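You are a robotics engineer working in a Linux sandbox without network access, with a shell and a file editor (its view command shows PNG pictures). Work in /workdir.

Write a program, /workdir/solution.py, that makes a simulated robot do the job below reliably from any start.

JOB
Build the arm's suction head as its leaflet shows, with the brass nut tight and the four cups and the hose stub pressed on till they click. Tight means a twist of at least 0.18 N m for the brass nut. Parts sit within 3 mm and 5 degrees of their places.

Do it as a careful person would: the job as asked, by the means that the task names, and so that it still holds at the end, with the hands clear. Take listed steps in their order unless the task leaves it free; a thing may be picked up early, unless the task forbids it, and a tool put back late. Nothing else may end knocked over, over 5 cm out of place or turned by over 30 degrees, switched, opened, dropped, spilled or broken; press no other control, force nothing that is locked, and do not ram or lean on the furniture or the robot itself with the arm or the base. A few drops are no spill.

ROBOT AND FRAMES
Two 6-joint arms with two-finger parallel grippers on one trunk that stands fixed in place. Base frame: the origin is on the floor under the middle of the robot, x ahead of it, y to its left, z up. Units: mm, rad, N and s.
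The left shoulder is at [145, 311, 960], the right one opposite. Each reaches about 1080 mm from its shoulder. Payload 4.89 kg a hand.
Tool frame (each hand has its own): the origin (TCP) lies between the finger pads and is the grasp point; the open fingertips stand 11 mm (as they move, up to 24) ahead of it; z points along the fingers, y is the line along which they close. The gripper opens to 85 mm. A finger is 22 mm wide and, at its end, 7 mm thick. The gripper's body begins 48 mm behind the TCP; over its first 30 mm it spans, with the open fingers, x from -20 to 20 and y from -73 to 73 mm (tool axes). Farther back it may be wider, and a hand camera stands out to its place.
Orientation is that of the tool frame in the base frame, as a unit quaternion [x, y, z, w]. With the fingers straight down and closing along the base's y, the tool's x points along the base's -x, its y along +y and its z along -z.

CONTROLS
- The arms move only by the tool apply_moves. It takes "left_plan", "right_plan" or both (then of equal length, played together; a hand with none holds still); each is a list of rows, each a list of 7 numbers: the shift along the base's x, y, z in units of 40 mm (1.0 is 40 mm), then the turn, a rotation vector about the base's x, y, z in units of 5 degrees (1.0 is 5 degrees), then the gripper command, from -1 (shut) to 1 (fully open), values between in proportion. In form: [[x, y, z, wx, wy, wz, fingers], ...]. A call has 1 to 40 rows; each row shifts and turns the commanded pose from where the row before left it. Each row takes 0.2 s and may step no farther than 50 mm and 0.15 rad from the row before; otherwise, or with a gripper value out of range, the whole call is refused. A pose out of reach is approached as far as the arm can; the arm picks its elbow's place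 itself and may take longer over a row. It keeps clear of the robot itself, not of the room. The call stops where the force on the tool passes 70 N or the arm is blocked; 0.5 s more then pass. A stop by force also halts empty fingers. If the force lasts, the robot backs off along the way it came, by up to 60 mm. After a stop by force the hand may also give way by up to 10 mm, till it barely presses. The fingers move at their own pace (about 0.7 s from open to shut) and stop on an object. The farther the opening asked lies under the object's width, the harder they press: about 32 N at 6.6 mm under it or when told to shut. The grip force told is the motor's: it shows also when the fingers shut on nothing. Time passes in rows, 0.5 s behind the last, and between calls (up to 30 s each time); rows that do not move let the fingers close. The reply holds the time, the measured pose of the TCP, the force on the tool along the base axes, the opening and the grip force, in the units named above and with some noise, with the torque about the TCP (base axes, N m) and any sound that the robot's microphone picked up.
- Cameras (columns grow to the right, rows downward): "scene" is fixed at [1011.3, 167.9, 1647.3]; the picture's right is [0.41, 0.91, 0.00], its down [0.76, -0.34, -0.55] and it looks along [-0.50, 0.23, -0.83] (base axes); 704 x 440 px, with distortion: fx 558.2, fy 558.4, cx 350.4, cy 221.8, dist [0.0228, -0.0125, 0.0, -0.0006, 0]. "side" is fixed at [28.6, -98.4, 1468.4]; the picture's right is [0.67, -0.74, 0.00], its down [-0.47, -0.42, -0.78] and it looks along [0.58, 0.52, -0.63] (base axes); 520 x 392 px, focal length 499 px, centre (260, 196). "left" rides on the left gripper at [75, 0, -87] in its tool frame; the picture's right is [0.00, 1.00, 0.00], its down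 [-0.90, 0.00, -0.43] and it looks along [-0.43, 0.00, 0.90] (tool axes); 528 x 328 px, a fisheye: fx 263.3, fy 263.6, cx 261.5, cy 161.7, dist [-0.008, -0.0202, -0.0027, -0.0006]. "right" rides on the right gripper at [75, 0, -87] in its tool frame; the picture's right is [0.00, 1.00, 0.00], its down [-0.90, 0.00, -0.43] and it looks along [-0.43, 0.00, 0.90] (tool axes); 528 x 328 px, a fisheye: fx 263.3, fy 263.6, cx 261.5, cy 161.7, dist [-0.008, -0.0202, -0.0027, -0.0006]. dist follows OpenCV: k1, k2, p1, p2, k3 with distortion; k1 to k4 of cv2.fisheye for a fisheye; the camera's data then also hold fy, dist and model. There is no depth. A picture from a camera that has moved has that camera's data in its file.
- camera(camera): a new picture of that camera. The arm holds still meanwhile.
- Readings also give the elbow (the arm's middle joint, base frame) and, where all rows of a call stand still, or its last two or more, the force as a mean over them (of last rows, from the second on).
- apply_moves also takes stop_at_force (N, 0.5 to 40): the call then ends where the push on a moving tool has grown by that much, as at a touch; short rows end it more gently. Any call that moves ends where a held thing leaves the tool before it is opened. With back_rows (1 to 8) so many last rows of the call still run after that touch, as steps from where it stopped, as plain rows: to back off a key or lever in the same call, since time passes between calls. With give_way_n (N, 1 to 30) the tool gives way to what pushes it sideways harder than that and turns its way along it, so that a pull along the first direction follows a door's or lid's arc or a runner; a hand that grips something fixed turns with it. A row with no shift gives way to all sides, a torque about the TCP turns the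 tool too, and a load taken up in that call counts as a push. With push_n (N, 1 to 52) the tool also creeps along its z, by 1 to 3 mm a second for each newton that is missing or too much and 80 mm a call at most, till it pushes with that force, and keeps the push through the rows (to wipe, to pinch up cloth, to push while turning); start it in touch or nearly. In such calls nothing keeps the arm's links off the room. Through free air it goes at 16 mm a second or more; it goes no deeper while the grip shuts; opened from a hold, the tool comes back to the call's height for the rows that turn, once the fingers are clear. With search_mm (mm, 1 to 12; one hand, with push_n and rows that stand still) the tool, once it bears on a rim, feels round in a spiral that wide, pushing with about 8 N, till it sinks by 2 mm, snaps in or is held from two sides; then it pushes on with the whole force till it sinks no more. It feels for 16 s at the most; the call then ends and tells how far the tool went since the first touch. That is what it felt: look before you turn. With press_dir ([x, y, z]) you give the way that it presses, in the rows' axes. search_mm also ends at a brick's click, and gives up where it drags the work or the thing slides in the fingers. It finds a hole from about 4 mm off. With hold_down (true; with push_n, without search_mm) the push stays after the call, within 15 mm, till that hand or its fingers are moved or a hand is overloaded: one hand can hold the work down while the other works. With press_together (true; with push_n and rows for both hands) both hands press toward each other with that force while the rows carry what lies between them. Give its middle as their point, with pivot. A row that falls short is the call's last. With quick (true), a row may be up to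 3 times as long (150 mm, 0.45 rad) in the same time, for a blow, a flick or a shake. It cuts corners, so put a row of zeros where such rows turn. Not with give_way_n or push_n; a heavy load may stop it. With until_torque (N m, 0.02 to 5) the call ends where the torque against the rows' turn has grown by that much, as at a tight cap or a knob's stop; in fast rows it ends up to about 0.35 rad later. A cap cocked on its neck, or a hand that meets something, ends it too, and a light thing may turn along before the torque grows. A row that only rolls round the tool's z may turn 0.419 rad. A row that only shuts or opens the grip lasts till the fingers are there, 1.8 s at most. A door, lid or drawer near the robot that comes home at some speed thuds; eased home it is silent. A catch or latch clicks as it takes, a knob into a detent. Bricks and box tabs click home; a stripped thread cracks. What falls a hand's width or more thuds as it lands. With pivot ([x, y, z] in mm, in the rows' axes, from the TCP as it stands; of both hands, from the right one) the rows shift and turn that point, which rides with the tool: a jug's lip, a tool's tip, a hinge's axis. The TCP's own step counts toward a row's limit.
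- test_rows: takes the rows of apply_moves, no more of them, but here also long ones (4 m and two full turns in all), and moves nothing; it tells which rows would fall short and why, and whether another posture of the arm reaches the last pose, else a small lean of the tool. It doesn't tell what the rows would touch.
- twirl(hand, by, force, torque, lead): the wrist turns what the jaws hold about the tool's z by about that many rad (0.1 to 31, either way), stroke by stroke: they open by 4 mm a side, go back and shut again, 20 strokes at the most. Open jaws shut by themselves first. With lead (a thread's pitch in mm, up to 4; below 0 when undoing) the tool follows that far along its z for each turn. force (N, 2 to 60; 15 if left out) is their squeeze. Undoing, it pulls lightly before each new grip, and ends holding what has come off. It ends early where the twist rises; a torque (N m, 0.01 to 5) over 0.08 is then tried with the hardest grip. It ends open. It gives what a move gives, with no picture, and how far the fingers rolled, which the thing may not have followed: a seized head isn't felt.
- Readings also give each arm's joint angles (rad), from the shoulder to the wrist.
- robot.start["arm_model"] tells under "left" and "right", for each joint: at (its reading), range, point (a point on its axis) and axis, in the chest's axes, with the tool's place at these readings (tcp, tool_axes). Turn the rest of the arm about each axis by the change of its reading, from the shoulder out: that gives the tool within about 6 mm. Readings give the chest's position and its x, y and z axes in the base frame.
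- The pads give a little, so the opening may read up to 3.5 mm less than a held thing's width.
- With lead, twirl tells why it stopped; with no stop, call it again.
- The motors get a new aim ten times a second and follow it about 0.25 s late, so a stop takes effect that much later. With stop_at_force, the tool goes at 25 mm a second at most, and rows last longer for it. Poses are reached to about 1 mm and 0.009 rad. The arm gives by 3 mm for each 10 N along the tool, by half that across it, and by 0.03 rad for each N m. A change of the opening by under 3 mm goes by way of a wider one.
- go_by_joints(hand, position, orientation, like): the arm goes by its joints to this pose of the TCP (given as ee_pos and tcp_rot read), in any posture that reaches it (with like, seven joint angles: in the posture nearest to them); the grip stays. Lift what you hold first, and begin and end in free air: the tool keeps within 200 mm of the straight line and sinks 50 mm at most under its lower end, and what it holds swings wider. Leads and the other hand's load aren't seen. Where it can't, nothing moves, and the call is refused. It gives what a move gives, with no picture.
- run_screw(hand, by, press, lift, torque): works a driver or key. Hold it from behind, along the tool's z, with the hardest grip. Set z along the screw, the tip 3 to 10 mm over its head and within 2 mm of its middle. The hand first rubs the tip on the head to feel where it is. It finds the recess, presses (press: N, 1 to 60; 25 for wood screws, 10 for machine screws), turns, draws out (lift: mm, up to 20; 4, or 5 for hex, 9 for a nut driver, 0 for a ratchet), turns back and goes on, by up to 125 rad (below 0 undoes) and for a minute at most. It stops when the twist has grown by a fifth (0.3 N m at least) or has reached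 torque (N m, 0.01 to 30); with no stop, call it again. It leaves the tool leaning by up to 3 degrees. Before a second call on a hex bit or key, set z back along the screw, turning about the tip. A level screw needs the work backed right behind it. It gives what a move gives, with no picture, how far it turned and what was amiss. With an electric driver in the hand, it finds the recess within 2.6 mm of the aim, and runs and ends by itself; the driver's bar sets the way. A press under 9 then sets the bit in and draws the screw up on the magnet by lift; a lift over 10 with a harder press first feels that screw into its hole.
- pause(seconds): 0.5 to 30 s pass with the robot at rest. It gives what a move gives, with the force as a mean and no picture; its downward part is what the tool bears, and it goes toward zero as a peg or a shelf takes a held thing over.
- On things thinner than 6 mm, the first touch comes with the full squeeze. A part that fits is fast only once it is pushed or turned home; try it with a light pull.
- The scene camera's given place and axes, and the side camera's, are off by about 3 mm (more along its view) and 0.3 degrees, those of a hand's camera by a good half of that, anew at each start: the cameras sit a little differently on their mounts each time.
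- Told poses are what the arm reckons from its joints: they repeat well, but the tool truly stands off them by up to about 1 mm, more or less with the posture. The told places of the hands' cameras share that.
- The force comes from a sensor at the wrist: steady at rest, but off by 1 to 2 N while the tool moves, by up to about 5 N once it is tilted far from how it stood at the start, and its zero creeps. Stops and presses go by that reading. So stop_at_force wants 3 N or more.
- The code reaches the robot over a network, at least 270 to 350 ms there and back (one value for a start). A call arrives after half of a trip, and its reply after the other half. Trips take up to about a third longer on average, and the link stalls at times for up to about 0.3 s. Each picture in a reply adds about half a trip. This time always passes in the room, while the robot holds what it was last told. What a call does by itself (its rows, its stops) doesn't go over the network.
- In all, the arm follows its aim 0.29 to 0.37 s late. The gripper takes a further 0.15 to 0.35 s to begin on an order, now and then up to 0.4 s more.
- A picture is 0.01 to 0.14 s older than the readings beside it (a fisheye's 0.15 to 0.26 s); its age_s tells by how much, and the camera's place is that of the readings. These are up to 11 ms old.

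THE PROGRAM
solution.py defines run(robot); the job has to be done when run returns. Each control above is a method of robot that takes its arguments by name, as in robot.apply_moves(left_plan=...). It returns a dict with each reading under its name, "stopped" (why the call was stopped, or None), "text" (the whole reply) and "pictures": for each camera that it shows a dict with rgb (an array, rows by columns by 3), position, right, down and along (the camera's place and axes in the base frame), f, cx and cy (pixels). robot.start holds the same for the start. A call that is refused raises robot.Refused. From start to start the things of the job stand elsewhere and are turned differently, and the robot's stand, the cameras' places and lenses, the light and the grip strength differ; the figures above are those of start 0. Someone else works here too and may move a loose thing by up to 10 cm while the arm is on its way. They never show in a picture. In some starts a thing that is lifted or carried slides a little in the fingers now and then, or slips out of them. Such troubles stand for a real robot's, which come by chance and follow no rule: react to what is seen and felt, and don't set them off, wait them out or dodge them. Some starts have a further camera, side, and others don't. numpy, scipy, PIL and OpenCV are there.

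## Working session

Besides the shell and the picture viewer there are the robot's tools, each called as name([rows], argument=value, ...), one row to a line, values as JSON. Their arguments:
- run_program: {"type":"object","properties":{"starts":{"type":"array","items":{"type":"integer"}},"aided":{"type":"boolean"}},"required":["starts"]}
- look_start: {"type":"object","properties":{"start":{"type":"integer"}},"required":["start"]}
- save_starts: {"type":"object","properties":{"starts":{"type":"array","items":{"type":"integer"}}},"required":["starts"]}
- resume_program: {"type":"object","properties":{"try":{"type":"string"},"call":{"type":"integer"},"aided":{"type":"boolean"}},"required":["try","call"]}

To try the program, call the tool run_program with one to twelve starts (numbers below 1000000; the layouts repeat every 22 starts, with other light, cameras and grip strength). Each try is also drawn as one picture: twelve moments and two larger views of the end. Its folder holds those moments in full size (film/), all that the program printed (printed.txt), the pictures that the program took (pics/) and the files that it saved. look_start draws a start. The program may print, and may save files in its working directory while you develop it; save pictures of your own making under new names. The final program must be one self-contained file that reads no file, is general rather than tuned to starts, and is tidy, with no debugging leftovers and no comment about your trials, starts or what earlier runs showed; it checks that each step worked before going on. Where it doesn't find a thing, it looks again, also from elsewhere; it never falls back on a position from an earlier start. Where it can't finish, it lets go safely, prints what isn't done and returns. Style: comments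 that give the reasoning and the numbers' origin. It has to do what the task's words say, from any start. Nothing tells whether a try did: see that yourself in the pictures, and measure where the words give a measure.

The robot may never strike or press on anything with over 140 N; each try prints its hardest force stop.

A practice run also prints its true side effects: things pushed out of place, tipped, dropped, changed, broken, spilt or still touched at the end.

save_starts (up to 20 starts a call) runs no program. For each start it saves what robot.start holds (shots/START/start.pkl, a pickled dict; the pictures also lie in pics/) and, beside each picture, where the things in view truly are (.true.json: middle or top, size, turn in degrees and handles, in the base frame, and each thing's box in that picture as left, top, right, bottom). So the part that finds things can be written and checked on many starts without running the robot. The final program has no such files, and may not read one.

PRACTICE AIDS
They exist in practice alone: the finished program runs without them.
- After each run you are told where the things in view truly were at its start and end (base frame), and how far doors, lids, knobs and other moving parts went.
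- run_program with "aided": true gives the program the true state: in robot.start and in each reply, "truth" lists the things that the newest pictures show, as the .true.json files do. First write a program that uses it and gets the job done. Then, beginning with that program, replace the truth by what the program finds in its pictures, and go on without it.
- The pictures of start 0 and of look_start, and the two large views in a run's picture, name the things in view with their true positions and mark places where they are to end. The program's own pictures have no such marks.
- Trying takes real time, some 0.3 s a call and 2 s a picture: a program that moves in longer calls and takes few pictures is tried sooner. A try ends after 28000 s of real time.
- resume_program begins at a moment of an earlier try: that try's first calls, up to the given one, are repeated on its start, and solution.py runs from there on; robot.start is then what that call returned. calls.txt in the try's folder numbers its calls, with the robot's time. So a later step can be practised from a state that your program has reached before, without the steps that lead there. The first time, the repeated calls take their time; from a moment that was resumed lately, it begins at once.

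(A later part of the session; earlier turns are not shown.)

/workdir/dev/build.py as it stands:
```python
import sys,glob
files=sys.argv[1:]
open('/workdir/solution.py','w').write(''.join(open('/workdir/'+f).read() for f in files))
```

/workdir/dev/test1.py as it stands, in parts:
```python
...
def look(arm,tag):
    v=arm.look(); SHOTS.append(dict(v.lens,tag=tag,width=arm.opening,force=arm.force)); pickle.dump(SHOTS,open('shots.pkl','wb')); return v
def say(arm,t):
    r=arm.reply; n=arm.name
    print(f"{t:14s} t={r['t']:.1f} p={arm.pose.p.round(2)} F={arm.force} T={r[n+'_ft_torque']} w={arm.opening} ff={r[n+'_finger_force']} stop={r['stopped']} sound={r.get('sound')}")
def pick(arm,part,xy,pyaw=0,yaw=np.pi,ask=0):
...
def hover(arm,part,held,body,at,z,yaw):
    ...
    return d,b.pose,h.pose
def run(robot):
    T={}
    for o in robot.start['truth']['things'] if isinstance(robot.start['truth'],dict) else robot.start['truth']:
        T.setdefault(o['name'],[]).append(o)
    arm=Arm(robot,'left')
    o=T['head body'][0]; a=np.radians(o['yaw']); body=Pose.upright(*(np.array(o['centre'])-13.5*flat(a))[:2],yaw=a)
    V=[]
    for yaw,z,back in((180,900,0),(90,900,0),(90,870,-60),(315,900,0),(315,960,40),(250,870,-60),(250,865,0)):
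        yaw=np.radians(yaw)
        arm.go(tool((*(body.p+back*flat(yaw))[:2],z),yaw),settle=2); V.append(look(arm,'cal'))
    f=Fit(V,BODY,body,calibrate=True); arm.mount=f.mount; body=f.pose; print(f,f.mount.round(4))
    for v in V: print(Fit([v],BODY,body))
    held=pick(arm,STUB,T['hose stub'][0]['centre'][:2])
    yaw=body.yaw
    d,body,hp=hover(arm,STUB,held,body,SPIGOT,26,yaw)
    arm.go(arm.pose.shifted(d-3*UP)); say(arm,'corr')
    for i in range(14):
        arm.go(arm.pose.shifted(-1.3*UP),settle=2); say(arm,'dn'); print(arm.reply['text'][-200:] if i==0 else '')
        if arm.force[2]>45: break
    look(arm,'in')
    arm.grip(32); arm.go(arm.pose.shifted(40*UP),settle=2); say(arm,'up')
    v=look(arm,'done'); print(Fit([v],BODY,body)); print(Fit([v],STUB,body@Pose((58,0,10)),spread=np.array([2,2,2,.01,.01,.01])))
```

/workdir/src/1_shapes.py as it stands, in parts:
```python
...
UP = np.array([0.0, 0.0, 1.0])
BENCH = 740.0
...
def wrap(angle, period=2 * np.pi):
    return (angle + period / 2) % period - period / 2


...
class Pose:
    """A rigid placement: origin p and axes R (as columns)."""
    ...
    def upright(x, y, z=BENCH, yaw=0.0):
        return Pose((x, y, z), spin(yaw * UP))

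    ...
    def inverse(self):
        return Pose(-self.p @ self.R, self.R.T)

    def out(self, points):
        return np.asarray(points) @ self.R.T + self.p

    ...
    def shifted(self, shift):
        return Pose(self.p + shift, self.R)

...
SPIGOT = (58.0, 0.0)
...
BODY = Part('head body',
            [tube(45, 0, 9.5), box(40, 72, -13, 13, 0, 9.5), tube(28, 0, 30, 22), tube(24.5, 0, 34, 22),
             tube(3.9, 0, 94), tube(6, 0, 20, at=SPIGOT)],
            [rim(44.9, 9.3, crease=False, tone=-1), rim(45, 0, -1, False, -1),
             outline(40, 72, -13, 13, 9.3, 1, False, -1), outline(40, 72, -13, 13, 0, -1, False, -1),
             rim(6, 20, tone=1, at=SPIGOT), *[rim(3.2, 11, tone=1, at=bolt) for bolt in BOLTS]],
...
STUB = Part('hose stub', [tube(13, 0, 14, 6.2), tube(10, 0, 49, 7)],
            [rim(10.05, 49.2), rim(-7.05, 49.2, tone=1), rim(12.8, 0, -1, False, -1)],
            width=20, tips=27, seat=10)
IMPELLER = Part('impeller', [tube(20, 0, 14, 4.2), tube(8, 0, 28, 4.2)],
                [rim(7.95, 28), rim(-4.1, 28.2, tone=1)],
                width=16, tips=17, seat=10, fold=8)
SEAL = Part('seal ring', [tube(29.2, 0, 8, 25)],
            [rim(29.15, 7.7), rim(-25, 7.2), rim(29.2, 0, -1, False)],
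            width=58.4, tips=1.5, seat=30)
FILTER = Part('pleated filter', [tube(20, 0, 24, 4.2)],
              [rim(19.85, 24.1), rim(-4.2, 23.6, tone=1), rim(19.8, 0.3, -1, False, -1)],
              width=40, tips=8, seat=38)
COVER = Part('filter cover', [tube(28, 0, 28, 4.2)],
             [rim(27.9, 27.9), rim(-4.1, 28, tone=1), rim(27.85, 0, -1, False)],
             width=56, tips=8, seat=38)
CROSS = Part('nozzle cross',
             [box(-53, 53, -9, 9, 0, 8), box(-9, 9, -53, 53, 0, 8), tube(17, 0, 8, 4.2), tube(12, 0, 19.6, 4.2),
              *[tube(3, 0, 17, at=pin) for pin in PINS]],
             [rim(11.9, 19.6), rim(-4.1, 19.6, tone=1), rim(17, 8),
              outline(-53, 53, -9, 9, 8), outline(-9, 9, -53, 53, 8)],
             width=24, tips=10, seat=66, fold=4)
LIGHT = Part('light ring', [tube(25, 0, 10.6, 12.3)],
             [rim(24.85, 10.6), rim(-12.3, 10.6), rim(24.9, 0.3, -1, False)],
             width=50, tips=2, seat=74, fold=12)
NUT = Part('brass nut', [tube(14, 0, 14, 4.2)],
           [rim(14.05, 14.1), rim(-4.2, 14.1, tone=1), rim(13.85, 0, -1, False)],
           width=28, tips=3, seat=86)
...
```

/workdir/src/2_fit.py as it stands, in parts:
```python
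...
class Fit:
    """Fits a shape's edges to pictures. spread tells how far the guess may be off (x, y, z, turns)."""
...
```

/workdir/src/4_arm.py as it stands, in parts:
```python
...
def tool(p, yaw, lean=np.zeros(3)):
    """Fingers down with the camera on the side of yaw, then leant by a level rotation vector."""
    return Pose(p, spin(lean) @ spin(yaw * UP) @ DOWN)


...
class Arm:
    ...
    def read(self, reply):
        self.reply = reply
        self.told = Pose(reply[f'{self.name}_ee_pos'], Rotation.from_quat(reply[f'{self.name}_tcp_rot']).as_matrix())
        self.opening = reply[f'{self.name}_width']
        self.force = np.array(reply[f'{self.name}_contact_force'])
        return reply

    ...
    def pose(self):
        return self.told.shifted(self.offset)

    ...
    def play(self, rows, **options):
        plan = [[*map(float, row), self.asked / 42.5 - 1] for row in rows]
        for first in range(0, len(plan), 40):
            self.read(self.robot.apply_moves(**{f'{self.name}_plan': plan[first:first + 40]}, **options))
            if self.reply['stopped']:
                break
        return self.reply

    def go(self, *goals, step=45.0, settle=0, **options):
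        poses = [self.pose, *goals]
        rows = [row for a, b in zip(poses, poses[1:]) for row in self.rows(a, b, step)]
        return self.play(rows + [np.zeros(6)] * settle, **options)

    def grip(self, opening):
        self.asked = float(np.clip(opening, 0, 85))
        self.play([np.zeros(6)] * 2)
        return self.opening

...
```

```bash
cd /workdir; head -32 runs/009_start0/printed.txt; cat runs/009_start0/calls.txt | cut -c1-200 | head -50; ls -la --time-style=full-iso runs/009_start0 runs/009_start0/pics | cut -c24- | grep -v json
```

```text
[524.92 446.46 740.  ] yaw 92.2 tilt 0.0 share 0.89/1000 err [0.05 0.06 0.  ] [-9.9560e-01 -2.2265e+00 -1.6042e+00 -1.8000e-03  1.7000e-03 -3.0000e-03]
[524.8  446.51 740.  ] yaw 92.3 tilt 0.0 share 0.86/144 err [0.17 0.13 0.  ]
[524.93 446.46 740.  ] yaw 92.1 tilt 0.0 share 0.78/144 err [0.14 0.17 0.  ]
[524.92 446.33 740.  ] yaw 92.1 tilt 0.0 share 0.94/127 err [0.11 0.12 0.  ]
[525.12 446.53 740.  ] yaw 92.3 tilt 0.0 share 0.89/128 err [0.16 0.15 0.  ]
[525.01 446.39 740.  ] yaw 92.2 tilt 0.0 share 0.94/147 err [0.19 0.19 0.  ]
[524.79 446.53 740.  ] yaw 92.1 tilt 0.0 share 0.86/177 err [0.11 0.11 0.  ]
[524.97 446.43 740.  ] yaw 92.2 tilt 0.0 share 0.91/133 err [0.13 0.16 0.  ]
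hose stub [797.92 663.48 740.  ] yaw -0.0 tilt 0.0 share 0.95/85 err [0.11 0.11 0.  ]
down           t=33.0 p=[798.08 663.27 791.2 ] F=[0.2 0.3 0.8] T=[-0.06, 0.01, 0.0] w=36.4 ff=0.0 stop=None sound=None
grip           t=35.0 p=[798.08 663.27 791.  ] F=[ 0.4 -0.1  0.3] T=[-0.01, 0.04, 0.0] w=19.2 ff=32.2 stop=None sound=None
[797.8  663.73 740.  ] yaw -0.0 tilt 0.0 share 0.81/78 err [0.1  0.14 0.  ]
held [-0.08  0.26 50.65]
lift           t=37.2 p=[797.83 663.41 920.75] F=[ 0.6 -0.1 -0.1] T=[0.01, 0.09, -0.02] w=19.2 ff=31.4 stop=None sound=None
over           t=41.4 p=[523.03 503.41 815.65] F=[0.1 0.  0.4] T=[0.02, 0.0, 0.01] w=19.2 ff=31.9 stop=None sound=None
held [523.83 503.03 765.21] yaw -87.7 tilt 0.3 share 0.78/78 err [0.13 0.14 0.1 ] [-0.11  0.19 50.64]
held6 [524.15 503.1  765.71] yaw -87.7 tilt 0.9 share 0.81/78 err [0.45 0.51 0.58] [-5.000e-02  5.100e-01  5.013e+01]
body [524.97 446.24 740.  ] yaw 91.6 tilt 0.0 share 0.79/33 err [0.35 0.19 0.  ]
corr [-0.43610499  1.18877953  0.        ]
corr           t=43.2 p=[522.82 504.62 813.04] F=[ 0.4 -0.2  0.3] T=[0.02, 0.04, 0.0] w=19.2 ff=31.8 stop=None sound=None
dn             t=44.8 p=[523.02 504.42 811.64] F=[-0.1 -0.1  0.5] T=[0.0, -0.02, 0.0] w=19.2 ff=31.4 stop=None sound=None
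]
right_elbow: [201.9, -331.0, 1350.2]
left joints allow a turn about the tool's z of: [1.047, -5.061]
chest position: [0.0, 0.0, 959.8]
chest axes: [[1.0, 0.0, 0.0], [0.0, 1.0, 0.0], [0.0, 0.0, 1.0]]
dn             t=46.4 p=[522.82 504.42 810.84] F=[ 0.  -0.2  0.6] T=[0.02, -0.01, 0.0] w=19.2 ff=31.6 stop=None sound=None

dn             t=48.0 p=[522.82 504.32 809.14] F=[ 0.  -0.3  0.1] T=[0.02, -0.01, -0.02] w=19.2 ff=31.3 stop=None sound=None

dn             t=49.6 p=[522.82 504.42 807.84] F=[-0.1  0.   0.5] T=[-0.03, 0.01, -0.01] w=19.2 ff=31.6 stop=None sound=None

1 2.5 s apply_moves
2 2.9 s camera
3 6.9 s apply_moves
4 7.3 s camera
5 9.2 s apply_moves
6 9.6 s camera
7 17.0 s apply_moves
8 17.3 s camera
9 19.3 s apply_moves
10 19.7 s camera
11 23.1 s apply_moves
12 23.4 s camera
13 25.4 s apply_moves
14 25.8 s camera
15 30.3 s apply_moves
16 30.7 s camera
17 33.0 s apply_moves
18 35.0 s apply_moves
19 35.4 s camera
20 37.2 s apply_moves
21 41.4 s apply_moves
22 41.7 s camera
23 43.2 s apply_moves
24 44.8 s apply_moves
25 46.4 s apply_moves
26 48.0 s apply_moves
27 49.6 s apply_moves
28 51.2 s apply_moves
29 52.9 s apply_moves
30 54.5 s apply_moves
31 56.1 s apply_moves
32 57.7 s apply_moves
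33 59.3 s apply_moves
34 60.9 s apply_moves
35 62.5 s apply_moves
36 64.2 s apply_moves
37 65.8 s apply_moves
38 66.1 s camera
39 68.5 s apply_moves
40 70.1 s apply_moves
41 70.5 s camera


t    4096 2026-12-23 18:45:40.380988708 +0000 .
t    4096 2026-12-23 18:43:35.564983443 +0000 ..
t     827 1970-01-01 00:00:00.000000000 +0000 calls.txt
t    4096 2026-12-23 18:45:40.372988708 +0000 film
t 1554721 1970-01-01 00:00:00.000000000 +0000 film.png
t    4096 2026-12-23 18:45:19.643636891 +0000 pics
t    4044 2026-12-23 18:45:19.676987835 +0000 printed.txt
t 6241246 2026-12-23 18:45:19.656987834 +0000 shots.pkl
t   23539 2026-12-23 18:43:35.568468231 +0000 solution.py



t   4096 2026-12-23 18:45:19.643636891 +0000 .
t   4096 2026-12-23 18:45:40.380988708 +0000 ..
t 267113 1970-01-01 00:00:00.000000000 +0000 000_left.png
t 211496 1970-01-01 00:00:00.000000000 +0000 000_right.png
t 474312 1970-01-01 00:00:00.000000000 +0000 000_scene.png
t 377218 1970-01-01 00:00:00.000000000 +0000 000_side.png
t 254336 1970-01-01 00:00:00.000000000 +0000 002_left.png
t 250260 1970-01-01 00:00:00.000000000 +0000 005_left.png
t 246216 1970-01-01 00:00:00.000000000 +0000 007_left.png
t 254049 1970-01-01 00:00:00.000000000 +0000 010_left.png
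t 264480 1970-01-01 00:00:00.000000000 +0000 012_left.png
t 256027 1970-01-01 00:00:00.000000000 +0000 015_left.png
t 252263 1970-01-01 00:00:00.000000000 +0000 017_left.png
t 254945 1970-01-01 00:00:00.000000000 +0000 020_left.png
t 249980 1970-01-01 00:00:00.000000000 +0000 023_left.png
t 245222 1970-01-01 00:00:00.000000000 +0000 028_left.png
t 244743 1970-01-01 00:00:00.000000000 +0000 048_left.png
t 248820 1970-01-01 00:00:00.000000000 +0000 051_left.png
```

View /workdir/runs/009_start0/film.png

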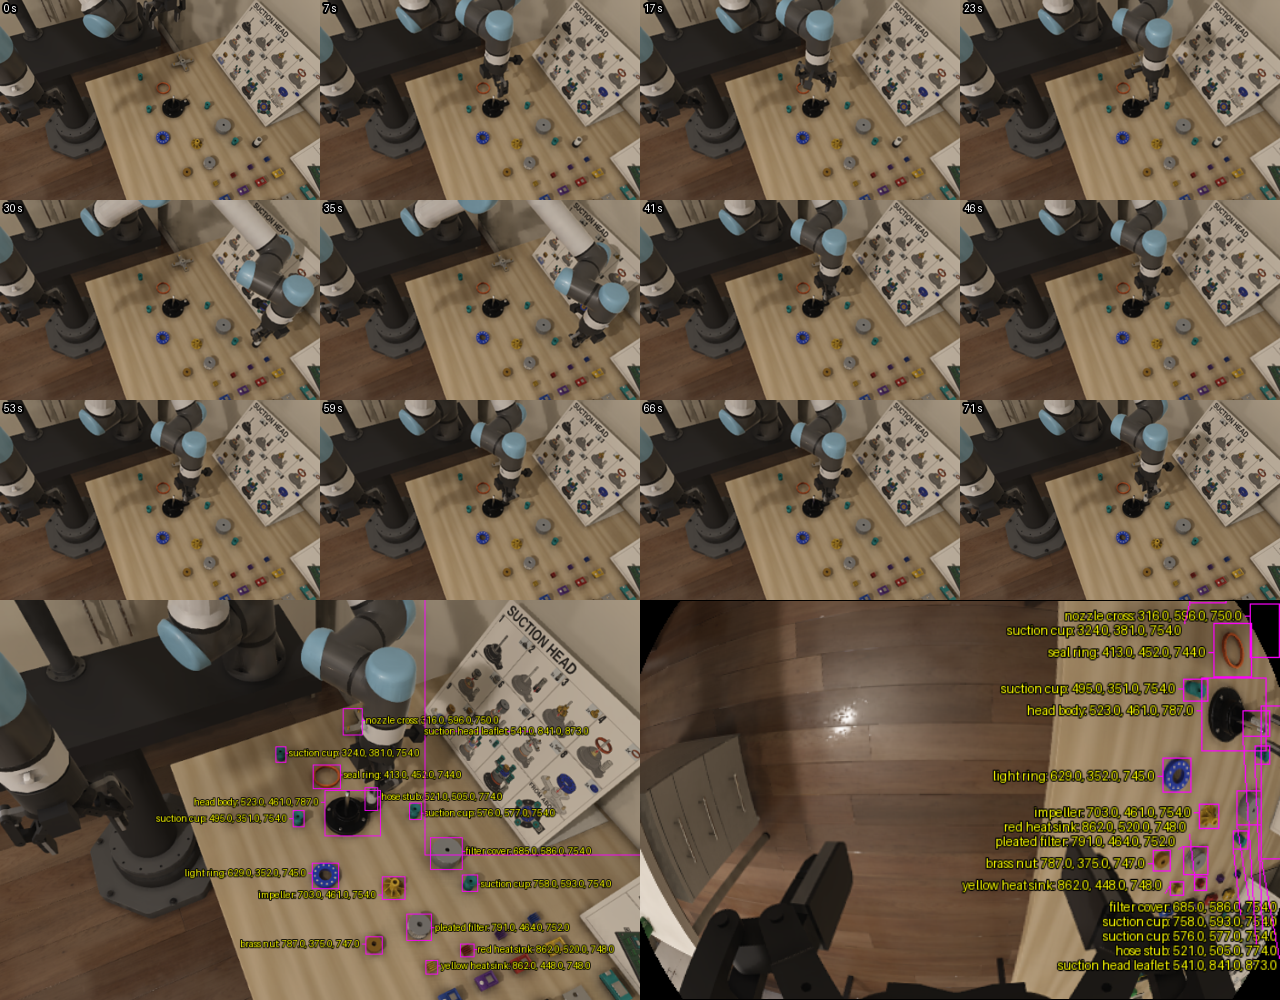

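```bash
cd /workdir; python - <<'E'
s=open('dev/test1.py').read()
s=s[:s.index('def run(robot)')]
s=s.replace("sound={r.get('sound')}\")","\"+' '.join(l for l in r['text'].split('\\n') if not l.startswith(('left','right','chest','t:'))))")
open('dev/tlib.py','w').write(s)
E
cat > dev/test2.py <<'E'
import os
def put(arm,part,held,body,at,top,yaw,push=15):
    d,b,hp=hover(arm,part,held,body,at,top+6,yaw)
    d=body.out([*at,0])-hp.p; d[2]=0; print('corr used',d)
    arm.go(arm.pose.shifted(d-3*UP)); say(arm,'corr')
    z=BENCH+part.seat+held.p[2]
    arm.go(Pose((*arm.pose.p[:2],z-4),arm.pose.R),step=8,stop_at_force=6); say(arm,'slide'); print('  foot at',arm.pose.p[2]-held.p[2]-BENCH)
    arm.play([np.zeros(6)]*3,push_n=push); say(arm,'push'); print('  foot at',arm.pose.p[2]-held.p[2]-BENCH)
    look(arm,'in '+part.name)
def leave(arm,part,body,at,extra=5):
    arm.grip(part.width+extra); say(arm,'open'); arm.go(Pose((*arm.pose.p[:2],BENCH+130),arm.pose.R),settle=2); say(arm,'up')
    v=look(arm,'done '+part.name); print(Fit([v],BODY,body)); print(Fit([v],part,body@Pose((*at,part.seat)),spread=np.array([2,2,2,.01,.01,.01])))
def run(robot):
    print(os.getcwd(), os.path.exists('/workdir/runs/009_start0/shots.pkl'), robot.start.keys())
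    arm=Arm(robot,'left'); arm.asked=0; arm.mount=np.array([-0.9956,-2.2265,-1.6042,-.0018,.0017,-.003])
    body=Pose.upright(524.92,446.46,yaw=np.radians(92.2))
    look(arm,'x')
    for f in (18,24,30,38,48):
        arm.play([np.zeros(6)]*3,push_n=f); say(arm,f'push {f}')
    leave(arm,STUB,body,SPIGOT)
    held=pick(arm,IMPELLER,(705,461)); put(arm,IMPELLER,held,body,(0,0),94,np.pi); leave(arm,IMPELLER,body,(0,0),4)
    held=pick(arm,SEAL,(415,452),ask=57); put(arm,SEAL,held,body,(0,0),34,np.pi,8); leave(arm,SEAL,body,(0,0),8)
E
python dev/build.py src/1_shapes.py src/2_fit.py src/4_arm.py dev/tlib.py dev/test2.py
```

```text
(no output)
```

resume_program(try="009_start0", call=37, aided=true)

```text
start 0: the program ran to its end; ended at 124 s after 39 calls; force stops 0; side effects: none; picture: runs/010_start0/film.png
truly, at the start (base frame, mm): head body middle [522.0, 460.0, 787.0], turned 92.0 degrees; impeller middle [703.0, 461.0, 754.0], turned 33.0 degrees; pleated filter middle [791.0, 464.0, 752.0], turned -141.0 degrees; seal ring middle [413.0, 452.0, 744.0], turned 1.0 degrees; filter cover middle [685.0, 586.0, 754.0], turned 51.0 degrees; nozzle cross middle [316.0, 596.0, 750.0], turned -95.0 degrees; light ring middle [629.0, 352.0, 745.0], turned 165.0 degrees; brass nut middle [787.0, 375.0, 747.0], turned 80.0 degrees; suction cup middle [495.0, 351.0, 754.0], turned 9.0 degrees; suction cup middle [324.0, 381.0, 754.0], turned -80.0 degrees; suction cup middle [758.0, 593.0, 754.0], turned -58.0 degrees; suction cup middle [576.0, 577.0, 754.0], turned -73.0 degrees; hose stub middle [796.0, 663.0, 764.0], turned -29.0 degrees
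truly, at the end (base frame, mm): head body middle [523.0, 461.0, 787.0], turned 92.0 degrees; impeller middle [524.0, 447.0, 764.0], turned 21.0 degrees; pleated filter middle [791.0, 464.0, 752.0], turned -141.0 degrees; seal ring middle [414.0, 454.0, 744.0], turned 1.0 degrees; filter cover middle [685.0, 586.0, 754.0], turned 51.0 degrees; nozzle cross middle [316.0, 596.0, 750.0], turned -95.0 degrees; light ring middle [629.0, 352.0, 745.0], turned 165.0 degrees; brass nut middle [787.0, 375.0, 747.0], turned 80.0 degrees; suction cup middle [495.0, 351.0, 754.0], turned 9.0 degrees; suction cup middle [324.0, 381.0, 754.0], turned -80.0 degrees; suction cup middle [758.0, 593.0, 754.0], turned -58.0 degrees; suction cup middle [576.0, 577.0, 754.0], turned -73.0 degrees; hose stub middle [522.0, 505.0, 774.0], turned -117.0 degrees; yellow heat sink middle [862.0, 448.0, 748.0], turned 0.0 degrees; red heat sink middle [862.0, 520.0, 748.0], turned 0.0 degrees; suction head leaflet middle [541.0, 841.0, 873.0], turned 0.0 degrees
d in row 2 (left hand): the force on the tool changed by as much as was asked; the commanded pose now lies on the row's line, as far along as the tool got
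  foot at 92.37974202148712
push           t=97.9 p=[525.19 447.02 857.81] F=[ 0.  -0.2  1.1] T=[0.03, 0.01, 0.0] w=15.6 ff=31.7 stop=None 
  foot at 76.87974202148712
open           t=100.2 p=[525.38 446.89 857.8 ] F=[ 0.2 -0.4  0.6] T=[0.06, 0.03, 0.0] w=19.6 ff=0.0 stop=None 
up             t=101.9 p=[525.48 446.79 869.9 ] F=[ 0.6  0.2 -0.4] T=[-0.01, 0.07, -0.02] w=19.6 ff=0.1 stop=None 
[525.29 447.06 740.  ] yaw 92.1 tilt 0.0 share 0.71/143 err [0.16 0.14 0.  ]
[524.98 446.8  750.69] yaw 92.2 tilt 0.0 share 0.55/47 err [0.79 0.37 1.72]
seal ring [415.08 452.34 740.  ] yaw 0.0 tilt 0.0 share 0.82/164 err [0.08 0.08 0.  ]
down           t=107.6 p=[415.18 452.88 761.35] F=[ 0.2 -0.1  0.8] T=[0.02, 0.03, -0.01] w=74.4 ff=0.1 stop=None 
grip           t=109.4 p=[415.18 452.88 761.35] F=[-0.1 -0.3  1. ] T=[0.06, 0.01, 0.0] w=57.6 ff=0.3 stop=None 
[414.93 452.69 740.  ] yaw 0.1 tilt 0.0 share 0.79/165 err [0.08 0.09 0.  ]
held [ 0.27 -0.03 21.17]
lift           t=111.8 p=[415.35 452.89 919.07] F=[-0.3 -0.1 -0.2] T=[0.01, -0.04, -0.01] w=57.6 ff=0.0 stop=None 
over           t=114.4 p=[525.25 446.89 802.07] F=[ 0.2 -0.1  1. ] T=[0.0, 0.03, 0.0] w=57.6 ff=0.0 stop=None 
held [526.2  445.13 780.86] yaw -0.2 tilt 0.3 share 0.24/144 err [0.14 0.16 0.1 ] [-1.17 -1.65 21.17]
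held6 [525.92 444.94 781.92] yaw -0.2 tilt 1.4 share 0.25/143 err [0.49 0.23 0.79] [-0.89 -1.84 20.12]
body [525.32 447.39 740.  ] yaw 92.2 tilt 0.0 share 0.55/116 err [0.14 0.16 0.  ]
corr [-0.88732228  2.25861685  0.        ]
corr used [-1.28289768  1.32786812  0.        ]
corr           t=116.1 p=[523.07 447.69 799.03] F=[ 0.1 -0.4  0.6] T=[0.06, 0.02, -0.01] w=57.6 ff=0.2 stop=None 
slide          t=117.6 p=[523.37 447.89 786.83] F=[ 0.6 -0.2  0.8] T=[0.03, 0.08, -0.01] w=57.6 ff=0.1 stop=None 
  foot at 25.66486458093732
push           t=119.2 p=[523.47 447.79 786.63] F=[-2.3 -0.5  8.3] T=[0.0, -0.13, 0.02] w=57.6 ff=0.1 stop=None 
  foot at 25.464864580937387
open           t=122.0 p=[523.69 447.71 786.59] F=[ 0.3 -0.4  0.5] T=[0.04, 0.04, -0.01] w=66.5 ff=0.1 stop=None 
up             t=123.8 p=[523.19 447.31 866.69] F=[ 0.1 -0.4  0.3] T=[0.01, 0.01, -0.01] w=66.5 ff=0.1 stop=None 
[525.04 447.03 740.  ] yaw 92.4 tilt 0.0 share 0.66/146 err [0.16 0.14 0.  ]
[524.89 447.43 769.34] yaw 92.2 tilt 0.1 share 0.39/161 err [0.41 0.21 0.86]
```

```bash
cd /workdir; cat $(ls -d runs/* | tail -1)/printed.txt
```

```text
/workdir/runs/010_start0 True dict_keys(['stopped', 'text', 't', 'left_ee_pos', 'left_tcp_rot', 'left_contact_force', 'left_mean force', 'left_ft_torque', 'left_width', 'left_finger_force', 'left_joint angles', 'left_elbow', 'right_ee_pos', 'right_tcp_rot', 'right_contact_force', 'right_mean force', 'right_ft_torque', 'right_width', 'right_finger_force', 'right_joint angles', 'right_elbow', "left joints allow a turn about the tool's z of", 'chest position', 'chest axes', 'truth', 'pictures', 'arm_model'])
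push 18        t=67.9 p=[522.71 504.71 800.24] F=[-3.2 -1.7 19.1] T=[0.05, 0.15, -0.02] w=19.2 ff=31.7 stop=None 
push 24        t=69.5 p=[522.81 504.71 800.24] F=[-4.6 -2.2 24.5] T=[0.04, 0.14, 0.0] w=19.2 ff=31.7 stop=None 
push 30        t=71.1 p=[522.81 504.81 800.24] F=[-5.4 -2.5 29.2] T=[0.02, 0.22, -0.02] w=19.2 ff=32.3 stop=None 
push 38        t=72.7 p=[522.91 505.01 795.34] F=[-6.2 -2.6 29.9] T=[0.0, 0.21, 0.0] w=19.2 ff=32.0 stop=None 
push 48        t=74.3 p=[522.81 505.31 789.94] F=[-7.4 -3.4 39.1] T=[-0.03, 0.36, -0.01] w=19.2 ff=31.6 stop=None 
open           t=77.0 p=[523.11 505.61 790.04] F=[0.  0.  0.8] T=[0.0, 0.0, 0.0] w=24.8 ff=0.0 stop=None 
up             t=78.8 p=[522.31 505.01 855.14] F=[-0.1 -0.2  0.2] T=[0.04, -0.02, -0.02] w=24.8 ff=0.0 stop=None 
[525.1  447.32 740.  ] yaw 90.9 tilt 0.0 share 0.46/136 err [0.26 0.19 0.  ]
[523.34 505.59 750.33] yaw 92.2 tilt 0.1 share 0.80/84 err [0.48 0.79 1.11]
impeller [705.29 460.99 740.  ] yaw -0.0 tilt 0.0 share 0.91/47 err [0.16 0.15 0.  ]
down           t=86.2 p=[705.16 460.99 781.28] F=[ 0.2 -0.5  0.6] T=[0.07, 0.05, 0.01] w=31.6 ff=0.1 stop=None 
grip           t=88.0 p=[705.26 460.89 781.18] F=[0.2 0.1 0.5] T=[-0.04, 0.03, -0.01] w=15.6 ff=31.5 stop=None 
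[705.19 460.8  740.  ] yaw -0.0 tilt 0.0 share 0.80/40 err [0.16 0.18 0.  ]
held [-0.07  0.11 40.93]
lift           t=90.4 p=[704.75 460.29 919.93] F=[ 0.5  0.  -0.2] T=[0.02, 0.06, -0.02] w=15.6 ff=31.5 stop=None 
over           t=93.0 p=[525.05 446.59 880.83] F=[0.3 0.  0.2] T=[-0.01, 0.04, 0.0] w=15.6 ff=31.5 stop=None 
held [525.11 446.79 840.18] yaw 0.5 tilt 0.3 share 0.88/40 err [0.17 0.18 0.1 ] [4.000e-02 1.400e-01 4.093e+01]
held6 [524.83 446.53 839.21] yaw 0.4 tilt 3.4 share 0.75/40 err [1.45 1.08 1.28] [ 0.32 -0.11 41.9 ]
body [525.25 447.52 740.  ] yaw 92.3 tilt 0.0 share 0.66/127 err [0.19 0.15 0.  ]
corr [0.14709227 0.72903019 0.        ]
corr used [-0.18531296 -0.3263708   0.        ]
corr           t=94.8 p=[525.09 447.02 878.11] F=[0.7 0.3 0.6] T=[-0.04, 0.1, -0.01] w=15.6 ff=31.7 stop=None 
slide          t=96.3 p=[525.79 447.02 873.31] F=[ 0.   0.5 -0.2] T=[-0.08, 0.01, -0.01] w=15.6 ff=31.2 stop=stopped in row 2 (left hand): the force on the tool changed by as much as was asked; the commanded pose now lies on the row's line, as far along as the tool got stopped in row 2 (left hand): the force on the tool changed by as much as was asked; the commanded pose now lies on the row's line, as far along as the tool got
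  foot at 92.37974202148712
push           t=97.9 p=[525.19 447.02 857.81] F=[ 0.  -0.2  1.1] T=[0.03, 0.01, 0.0] w=15.6 ff=31.7 stop=None 
  foot at 76.87974202148712
open           t=100.2 p=[525.38 446.89 857.8 ] F=[ 0.2 -0.4  0.6] T=[0.06, 0.03, 0.0] w=19.6 ff=0.0 stop=None 
up             t=101.9 p=[525.48 446.79 869.9 ] F=[ 0.6  0.2 -0.4] T=[-0.01, 0.07, -0.02] w=19.6 ff=0.1 stop=None 
[525.29 447.06 740.  ] yaw 92.1 tilt 0.0 share 0.71/143 err [0.16 0.14 0.  ]
[524.98 446.8  750.69] yaw 92.2 tilt 0.0 share 0.55/47 err [0.79 0.37 1.72]
seal ring [415.08 452.34 740.  ] yaw 0.0 tilt 0.0 share 0.82/164 err [0.08 0.08 0.  ]
down           t=107.6 p=[415.18 452.88 761.35] F=[ 0.2 -0.1  0.8] T=[0.02, 0.03, -0.01] w=74.4 ff=0.1 stop=None 
grip           t=109.4 p=[415.18 452.88 761.35] F=[-0.1 -0.3  1. ] T=[0.06, 0.01, 0.0] w=57.6 ff=0.3 stop=None 
[414.93 452.69 740.  ] yaw 0.1 tilt 0.0 share 0.79/165 err [0.08 0.09 0.  ]
held [ 0.27 -0.03 21.17]
lift           t=111.8 p=[415.35 452.89 919.07] F=[-0.3 -0.1 -0.2] T=[0.01, -0.04, -0.01] w=57.6 ff=0.0 stop=None 
over           t=114.4 p=[525.25 446.89 802.07] F=[ 0.2 -0.1  1. ] T=[0.0, 0.03, 0.0] w=57.6 ff=0.0 stop=None 
held [526.2  445.13 780.86] yaw -0.2 tilt 0.3 share 0.24/144 err [0.14 0.16 0.1 ] [-1.17 -1.65 21.17]
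held6 [525.92 444.94 781.92] yaw -0.2 tilt 1.4 share 0.25/143 err [0.49 0.23 0.79] [-0.89 -1.84 20.12]
body [525.32 447.39 740.  ] yaw 92.2 tilt 0.0 share 0.55/116 err [0.14 0.16 0.  ]
corr [-0.88732228  2.25861685  0.        ]
corr used [-1.28289768  1.32786812  0.        ]
corr           t=116.1 p=[523.07 447.69 799.03] F=[ 0.1 -0.4  0.6] T=[0.06, 0.02, -0.01] w=57.6 ff=0.2 stop=None 
slide          t=117.6 p=[523.37 447.89 786.83] F=[ 0.6 -0.2  0.8] T=[0.03, 0.08, -0.01] w=57.6 ff=0.1 stop=None 
  foot at 25.66486458093732
push           t=119.2 p=[523.47 447.79 786.63] F=[-2.3 -0.5  8.3] T=[0.0, -0.13, 0.02] w=57.6 ff=0.1 stop=None 
  foot at 25.464864580937387
open           t=122.0 p=[523.69 447.71 786.59] F=[ 0.3 -0.4  0.5] T=[0.04, 0.04, -0.01] w=66.5 ff=0.1 stop=None 
up             t=123.8 p=[523.19 447.31 866.69] F=[ 0.1 -0.4  0.3] T=[0.01, 0.01, -0.01] w=66.5 ff=0.1 stop=None 
[525.04 447.03 740.  ] yaw 92.4 tilt 0.0 share 0.66/146 err [0.16 0.14 0.  ]
[524.89 447.43 769.34] yaw 92.2 tilt 0.1 share 0.39/161 err [0.41 0.21 0.86]
```

```bash
cd /workdir; cat > dev/show.py <<'E'
import pickle,sys,cv2,numpy as np
S=pickle.load(open(sys.argv[1]+'/shots.pkl','rb'))
print([(i,s['tag']) for i,s in enumerate(S)])
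idx=[int(a) for a in sys.argv[2].split(',')]
ims=[]
for i in idx:
    im=(255*(S[i]['rgb'][:,:,::-1]/255.)**0.7).astype(np.uint8)[90:328,142:380]
    im=cv2.resize(im,None,fx=2.2,fy=2.2,interpolation=cv2.INTER_CUBIC); cv2.putText(im,f"{i} {S[i]['tag']}",(5,20),0,0.6,(0,255,255),1); ims.append(im)
while len(ims)%3: ims.append(ims[0]*0)
cv2.imwrite('dev/a.png',np.vstack([np.hstack(ims[i:i+3]) for i in range(0,len(ims),3)]))
E
python dev/show.py runs/010_start0 0,1,4,6,7,8
```

```text
[(0, 'x'), (1, 'done hose stub'), (2, 'hover impeller'), (3, 'grip impeller'), (4, 'over impeller'), (5, 'in impeller'), (6, 'done impeller'), (7, 'hover seal ring'), (8, 'grip seal ring'), (9, 'over seal ring'), (10, 'in seal ring'), (11, 'done seal ring')]
```

View /workdir/dev/a.png

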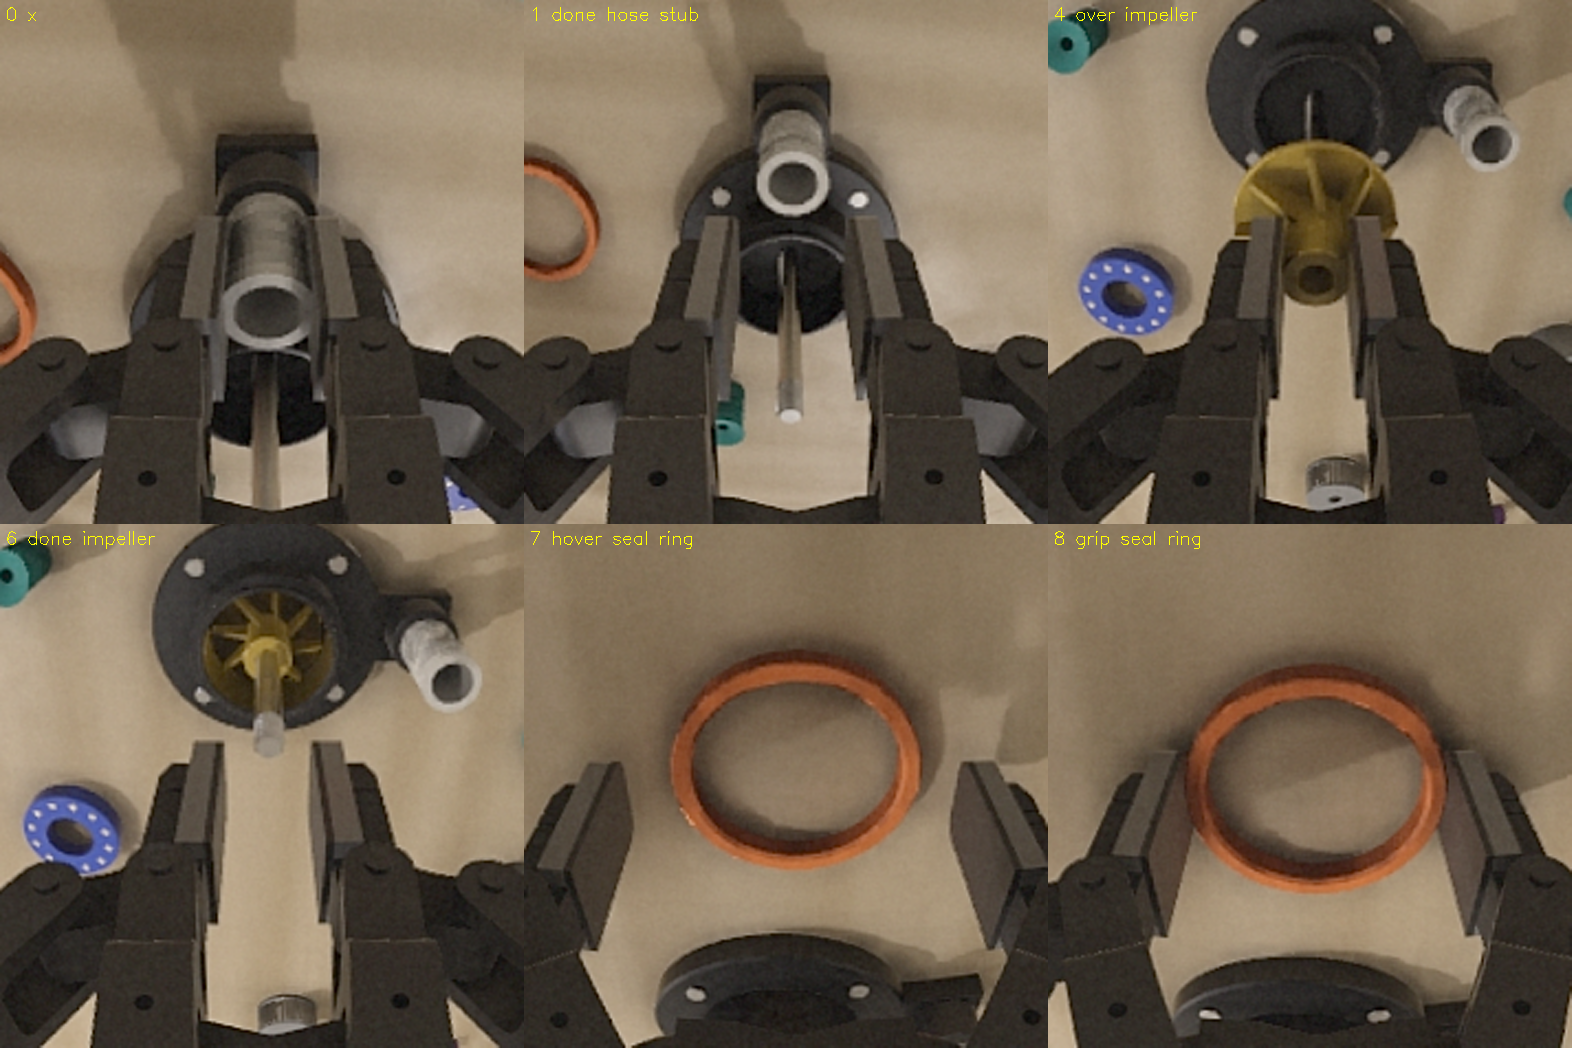

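```bash
cd /workdir; grep -n "" runs/010_start0/calls.txt | sed -n '55,70p'; cat > dev/tlib2.py <<'E'
def foot(arm,held): return (arm.pose@held).p[2]-BENCH
def put(arm,part,held,body,at,top,yaw,push=15,off=(0,0)):
    d,b,hp=hover(arm,part,held,body,at,top+6,yaw)
    d=body.out([*at,0])-hp.p+[*off,0]; d[2]=0; print('corr used',d)
    say(arm,'looked')
    arm.go(arm.pose.shifted(d-3*UP)); say(arm,'corr')
    z=BENCH+part.seat+held.p[2]
    for i in range(4):
        arm.go(Pose((*arm.pose.p[:2],z-4),arm.pose.R),step=8,stop_at_force=6); say(arm,'slide'); print('  foot at',foot(arm,held))
        if foot(arm,held)<part.seat+2: break
    if foot(arm,held)>part.seat+3:
        arm.play([np.zeros(6)]*3,push_n=10,search_mm=3); say(arm,'search'); print('  foot at',foot(arm,held))
        arm.go(Pose((*arm.pose.p[:2],z-4),arm.pose.R),step=8,stop_at_force=6); say(arm,'slide'); print('  foot at',foot(arm,held))
    if push:
        arm.play([np.zeros(6)]*3,push_n=push); say(arm,'push'); print('  foot at',foot(arm,held))
    look(arm,'in '+part.name)
def leave(arm,part,body,at,extra=5):
    arm.grip(part.width+extra); say(arm,'open'); arm.go(Pose((*arm.pose.p[:2],BENCH+140),arm.pose.R),settle=2); say(arm,'up')
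    v=look(arm,'done '+part.name); print(Fit([v],BODY,body)); print(Fit([v],part,body@Pose((*at,part.seat)),spread=np.array([2,2,2,.01,.01,.01])))
E
sed -i 's/stop={r\[.stopped.\]} //' dev/tlib.py; sed -i "s/+' '.join(l for l in r\['text'\].split('\\\\n') if not/+' '.join(l[:300].replace('the commanded pose now lies on the row','')[:140] for l in r['text'].split('\\\\n') if not/" dev/tlib.py; grep -n "print(f" dev/tlib.py
cat > dev/test3.py <<'E'
def run(robot):
    arm=Arm(robot,'left'); arm.asked=57; arm.mount=np.array([-0.9956,-2.2265,-1.6042,-.0018,.0017,-.003])
    body=Pose.upright(525.25,447.1,yaw=np.radians(92.2))
    look(arm,'x')
    for w in (54,51,47,0):
        arm.grip(w); say(arm,f'grip {w}'); v=look(arm,f'seal {w}')
        if arm.opening<54: break
    if arm.opening<54: arm.grip(55)
    f=Fit([v],SEAL,Pose.upright(415,452.6)); print(f); held=v.tool.inverse()@f.pose
    arm.go(arm.pose.shifted(150*UP))
    put(arm,SEAL,held,body,(0,0),34,np.pi,8); leave(arm,SEAL,body,(0,0),8)
    held=pick(arm,FILTER,(793,464)); put(arm,FILTER,held,body,(0,0),94,np.pi,0); leave(arm,FILTER,body,(0,0),8)
    held=pick(arm,COVER,(687,586)); put(arm,COVER,held,body,(0,0),94,np.pi,0,off=(1,0)); leave(arm,COVER,body,(0,0),8)
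    held=pick(arm,CROSS,(318,596),pyaw=np.radians(-95),yaw=np.radians(220)); yaw=np.pi+wrap(body.yaw-(tool((0,0,0),np.pi)@held).yaw,np.pi/2)
    put(arm,CROSS,held,body,(0,0),94,yaw,0); leave(arm,CROSS,body,(0,0),8)
    held=pick(arm,LIGHT,(631,352)); put(arm,LIGHT,held,body,(0,0),86,body.yaw+np.pi*.75,0); leave(arm,LIGHT,body,(0,0),8)
    held=pick(arm,NUT,(789,375)); d,b,hp=hover(arm,NUT,held,body,(0,0),100,np.pi); d=b.p-hp.p; d[2]=0
    arm.go(arm.pose.shifted(d-3*UP)); say(arm,'corr')
    arm.go(arm.pose.shifted(-20*UP),step=8,stop_at_force=6); say(arm,'slide'); print('  foot at',foot(arm,held))
    arm.play([np.zeros(6)]*3,push_n=6); say(arm,'push'); print('  foot at',foot(arm,held)); look(arm,'nut on')
E
python dev/build.py src/1_shapes.py src/2_fit.py src/4_arm.py dev/tlib.py dev/tlib2.py dev/test3.py
```

```text
55:55 94.8 s apply_moves
56:56 96.3 s apply_moves
57:57 97.9 s apply_moves
58:58 98.3 s camera
59:59 100.2 s apply_moves
60:60 101.9 s apply_moves
61:61 102.2 s camera
62:62 105.6 s apply_moves
63:63 106.0 s camera
64:64 107.6 s apply_moves
65:65 109.4 s apply_moves
66:66 109.8 s camera
67:67 111.8 s apply_moves
68:68 114.4 s apply_moves
69:69 114.7 s camera
70:70 116.1 s apply_moves
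8:    print(f"{t:14s} t={r['t']:.1f} p={arm.pose.p.round(2)} F={arm.force} T={r[n+'_ft_torque']} w={arm.opening} ff={r[n+'_finger_force']} "+' '.join(l[:300].replace('the commanded pose now lies on the row','')[:140] for l in r['text'].split('\n') if not l.startswith(('left','right','chest','t:'))))
16:    v=look(arm,'grip '+part.name); f=Fit([v],part,f.pose,reach=2); print(f)
```

resume_program(try="010_start0", call=65, aided=true)

```text
start 0: the program ran to its end; ended at 245 s after 84 calls; force stops 0; side effects: head nut is still touched; picture: runs/011_start0/film.png
truly, at the start (base frame, mm): head body middle [522.0, 460.0, 787.0], turned 92.0 degrees; impeller middle [703.0, 461.0, 754.0], turned 33.0 degrees; pleated filter middle [791.0, 464.0, 752.0], turned -141.0 degrees; seal ring middle [413.0, 452.0, 744.0], turned 1.0 degrees; filter cover middle [685.0, 586.0, 754.0], turned 51.0 degrees; nozzle cross middle [316.0, 596.0, 750.0], turned -95.0 degrees; light ring middle [629.0, 352.0, 745.0], turned 165.0 degrees; brass nut middle [787.0, 375.0, 747.0], turned 80.0 degrees; suction cup middle [495.0, 351.0, 754.0], turned 9.0 degrees; suction cup middle [324.0, 381.0, 754.0], turned -80.0 degrees; suction cup middle [758.0, 593.0, 754.0], turned -58.0 degrees; suction cup middle [576.0, 577.0, 754.0], turned -73.0 degrees; hose stub middle [796.0, 663.0, 764.0], turned -29.0 degrees
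truly, at the end (base frame, mm): head body middle [524.0, 460.0, 787.0], turned 92.0 degrees; impeller middle [524.0, 447.0, 764.0], turned 21.0 degrees; pleated filter middle [524.0, 447.0, 790.0], turned -139.0 degrees; seal ring middle [414.0, 453.0, 744.0], turned 1.0 degrees; filter cover middle [524.0, 446.0, 791.0], turned 51.0 degrees; nozzle cross middle [524.0, 446.0, 815.0], turned -178.0 degrees; light ring middle [523.0, 446.0, 818.0], turned -147.0 degrees; brass nut middle [524.0, 447.0, 840.0], turned 78.0 degrees; suction cup middle [495.0, 351.0, 754.0], turned 9.0 degrees; suction cup middle [324.0, 381.0, 754.0], turned -80.0 degrees; suction cup middle [758.0, 593.0, 754.0], turned -58.0 degrees; suction cup middle [576.0, 577.0, 754.0], turned -73.0 degrees; hose stub middle [522.0, 505.0, 774.0], turned -117.0 degrees; yellow heat sink middle [862.0, 448.0, 748.0], turned 0.0 degrees; red heat sink middle [862.0, 520.0, 748.0], turned 0.0 degrees; purple heat sink middle [862.0, 592.0, 748.0], turned 0.0 degrees
46.93 833.14] yaw 47.4 tilt 0.2 share 0.85/143 err [0.24 0.26 0.4 ] [ 1.09  0.07 21.65]
body [526.55 446.82 740.  ] yaw 91.6 tilt 0.0 share 0.43/86 err [0.22 0.3  0.  ]
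corr [ 0.89604093 -0.6711852   0.        ]
corr used [-0.40875824 -0.3947367   0.        ]
looked         t=216.8 p=[525.94 447.74 854.79] F=[ 0.3 -0.1  0.5] T=[0.04, 0.03, -0.01] w=49.6 ff=32.1 
corr           t=218.6 p=[525.54 446.64 851.59] F=[-0.2  0.1  0.6] T=[0.0, -0.05, -0.01] w=49.6 ff=31.7 
slide          t=220.5 p=[525.84 446.74 834.89] F=[ 0.2 -0.2  1.6] T=[0.02, 0.05, 0.0] w=49.6 ff=31.5 stopped in row 3 (left hand): the force on the tool changed by as much as was asked; 's line, as far along as the tool got
  foot at 72.27871452629267
open           t=223.1 p=[525.82 447.04 834.88] F=[0.1 0.  0.6] T=[-0.02, 0.02, 0.0] w=58.3 ff=0.0 
up             t=224.9 p=[525.42 446.44 880.28] F=[ 0.1 -0.1  0.2] T=[0.02, 0.0, -0.01] w=58.3 ff=0.1 
[526.18 446.8  740.  ] yaw 91.6 tilt 0.0 share 0.32/137 err [0.24 0.29 0.  ]
[524.99 445.9  813.22] yaw 92.2 tilt 0.1 share 0.84/141 err [0.22 0.23 0.51]
brass nut [789.38 375.03 740.  ] yaw 0.0 tilt 0.0 share 0.86/91 err [0.11 0.11 0.  ]
down           t=231.5 p=[789.51 374.67 766.77] F=[-0.1  0.2  0.6] T=[-0.04, 0.0, -0.01] w=44.4 ff=0.1 
grip           t=233.3 p=[789.61 374.57 766.97] F=[0.  0.4 0.2] T=[-0.06, 0.01, -0.01] w=28.3 ff=31.3 
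[789.33 374.81 740.  ] yaw 0.0 tilt 0.0 share 0.92/92 err [0.1  0.09 0.  ]
held [ 0.08  0.18 26.48]
lift           t=235.7 p=[789.32 375.19 919.38] F=[-0.2 -0.1 -0.6] T=[0.01, -0.05, -0.01] w=28.3 ff=31.8 
over           t=238.9 p=[525.32 447.19 867.08] F=[ 0.5 -0.1  0. ] T=[0.02, 0.07, 0.0] w=28.3 ff=31.7 
held [525.18 446.84 840.97] yaw 0.0 tilt 0.3 share 0.93/92 err [0.12 0.09 0.1 ] [ 0.08  0.17 26.47]
held6 [525.06 446.77 841.25] yaw 0.0 tilt 0.8 share 0.96/91 err [0.44 0.22 0.51] [ 0.2   0.11 26.19]
body [525.88 446.62 740.  ] yaw 93.0 tilt 0.0 share 0.51/138 err [0.19 0.17 0.  ]
corr [ 0.7063139  -0.21944363  0.        ]
corr           t=240.7 p=[526.45 445.94 864.04] F=[-0.1  0.6  0. ] T=[-0.09, -0.02, 0.01] w=28.3 ff=31.8 
slide          t=242.2 p=[526.15 446.14 859.24] F=[ 0.5 -0.2  1.5] T=[0.03, -0.01, 0.01] w=28.3 ff=31.1 stopped in row 3 (left hand): the force on the tool changed by as much as was asked; 's line, as far along as the tool got
  foot at 92.7614524024466
push           t=243.9 p=[526.15 446.04 859.14] F=[-1.1 -0.5  5.8] T=[0.08, -0.01, 0.01] w=28.3 ff=31.5 
  foot at 92.66207112310678
```

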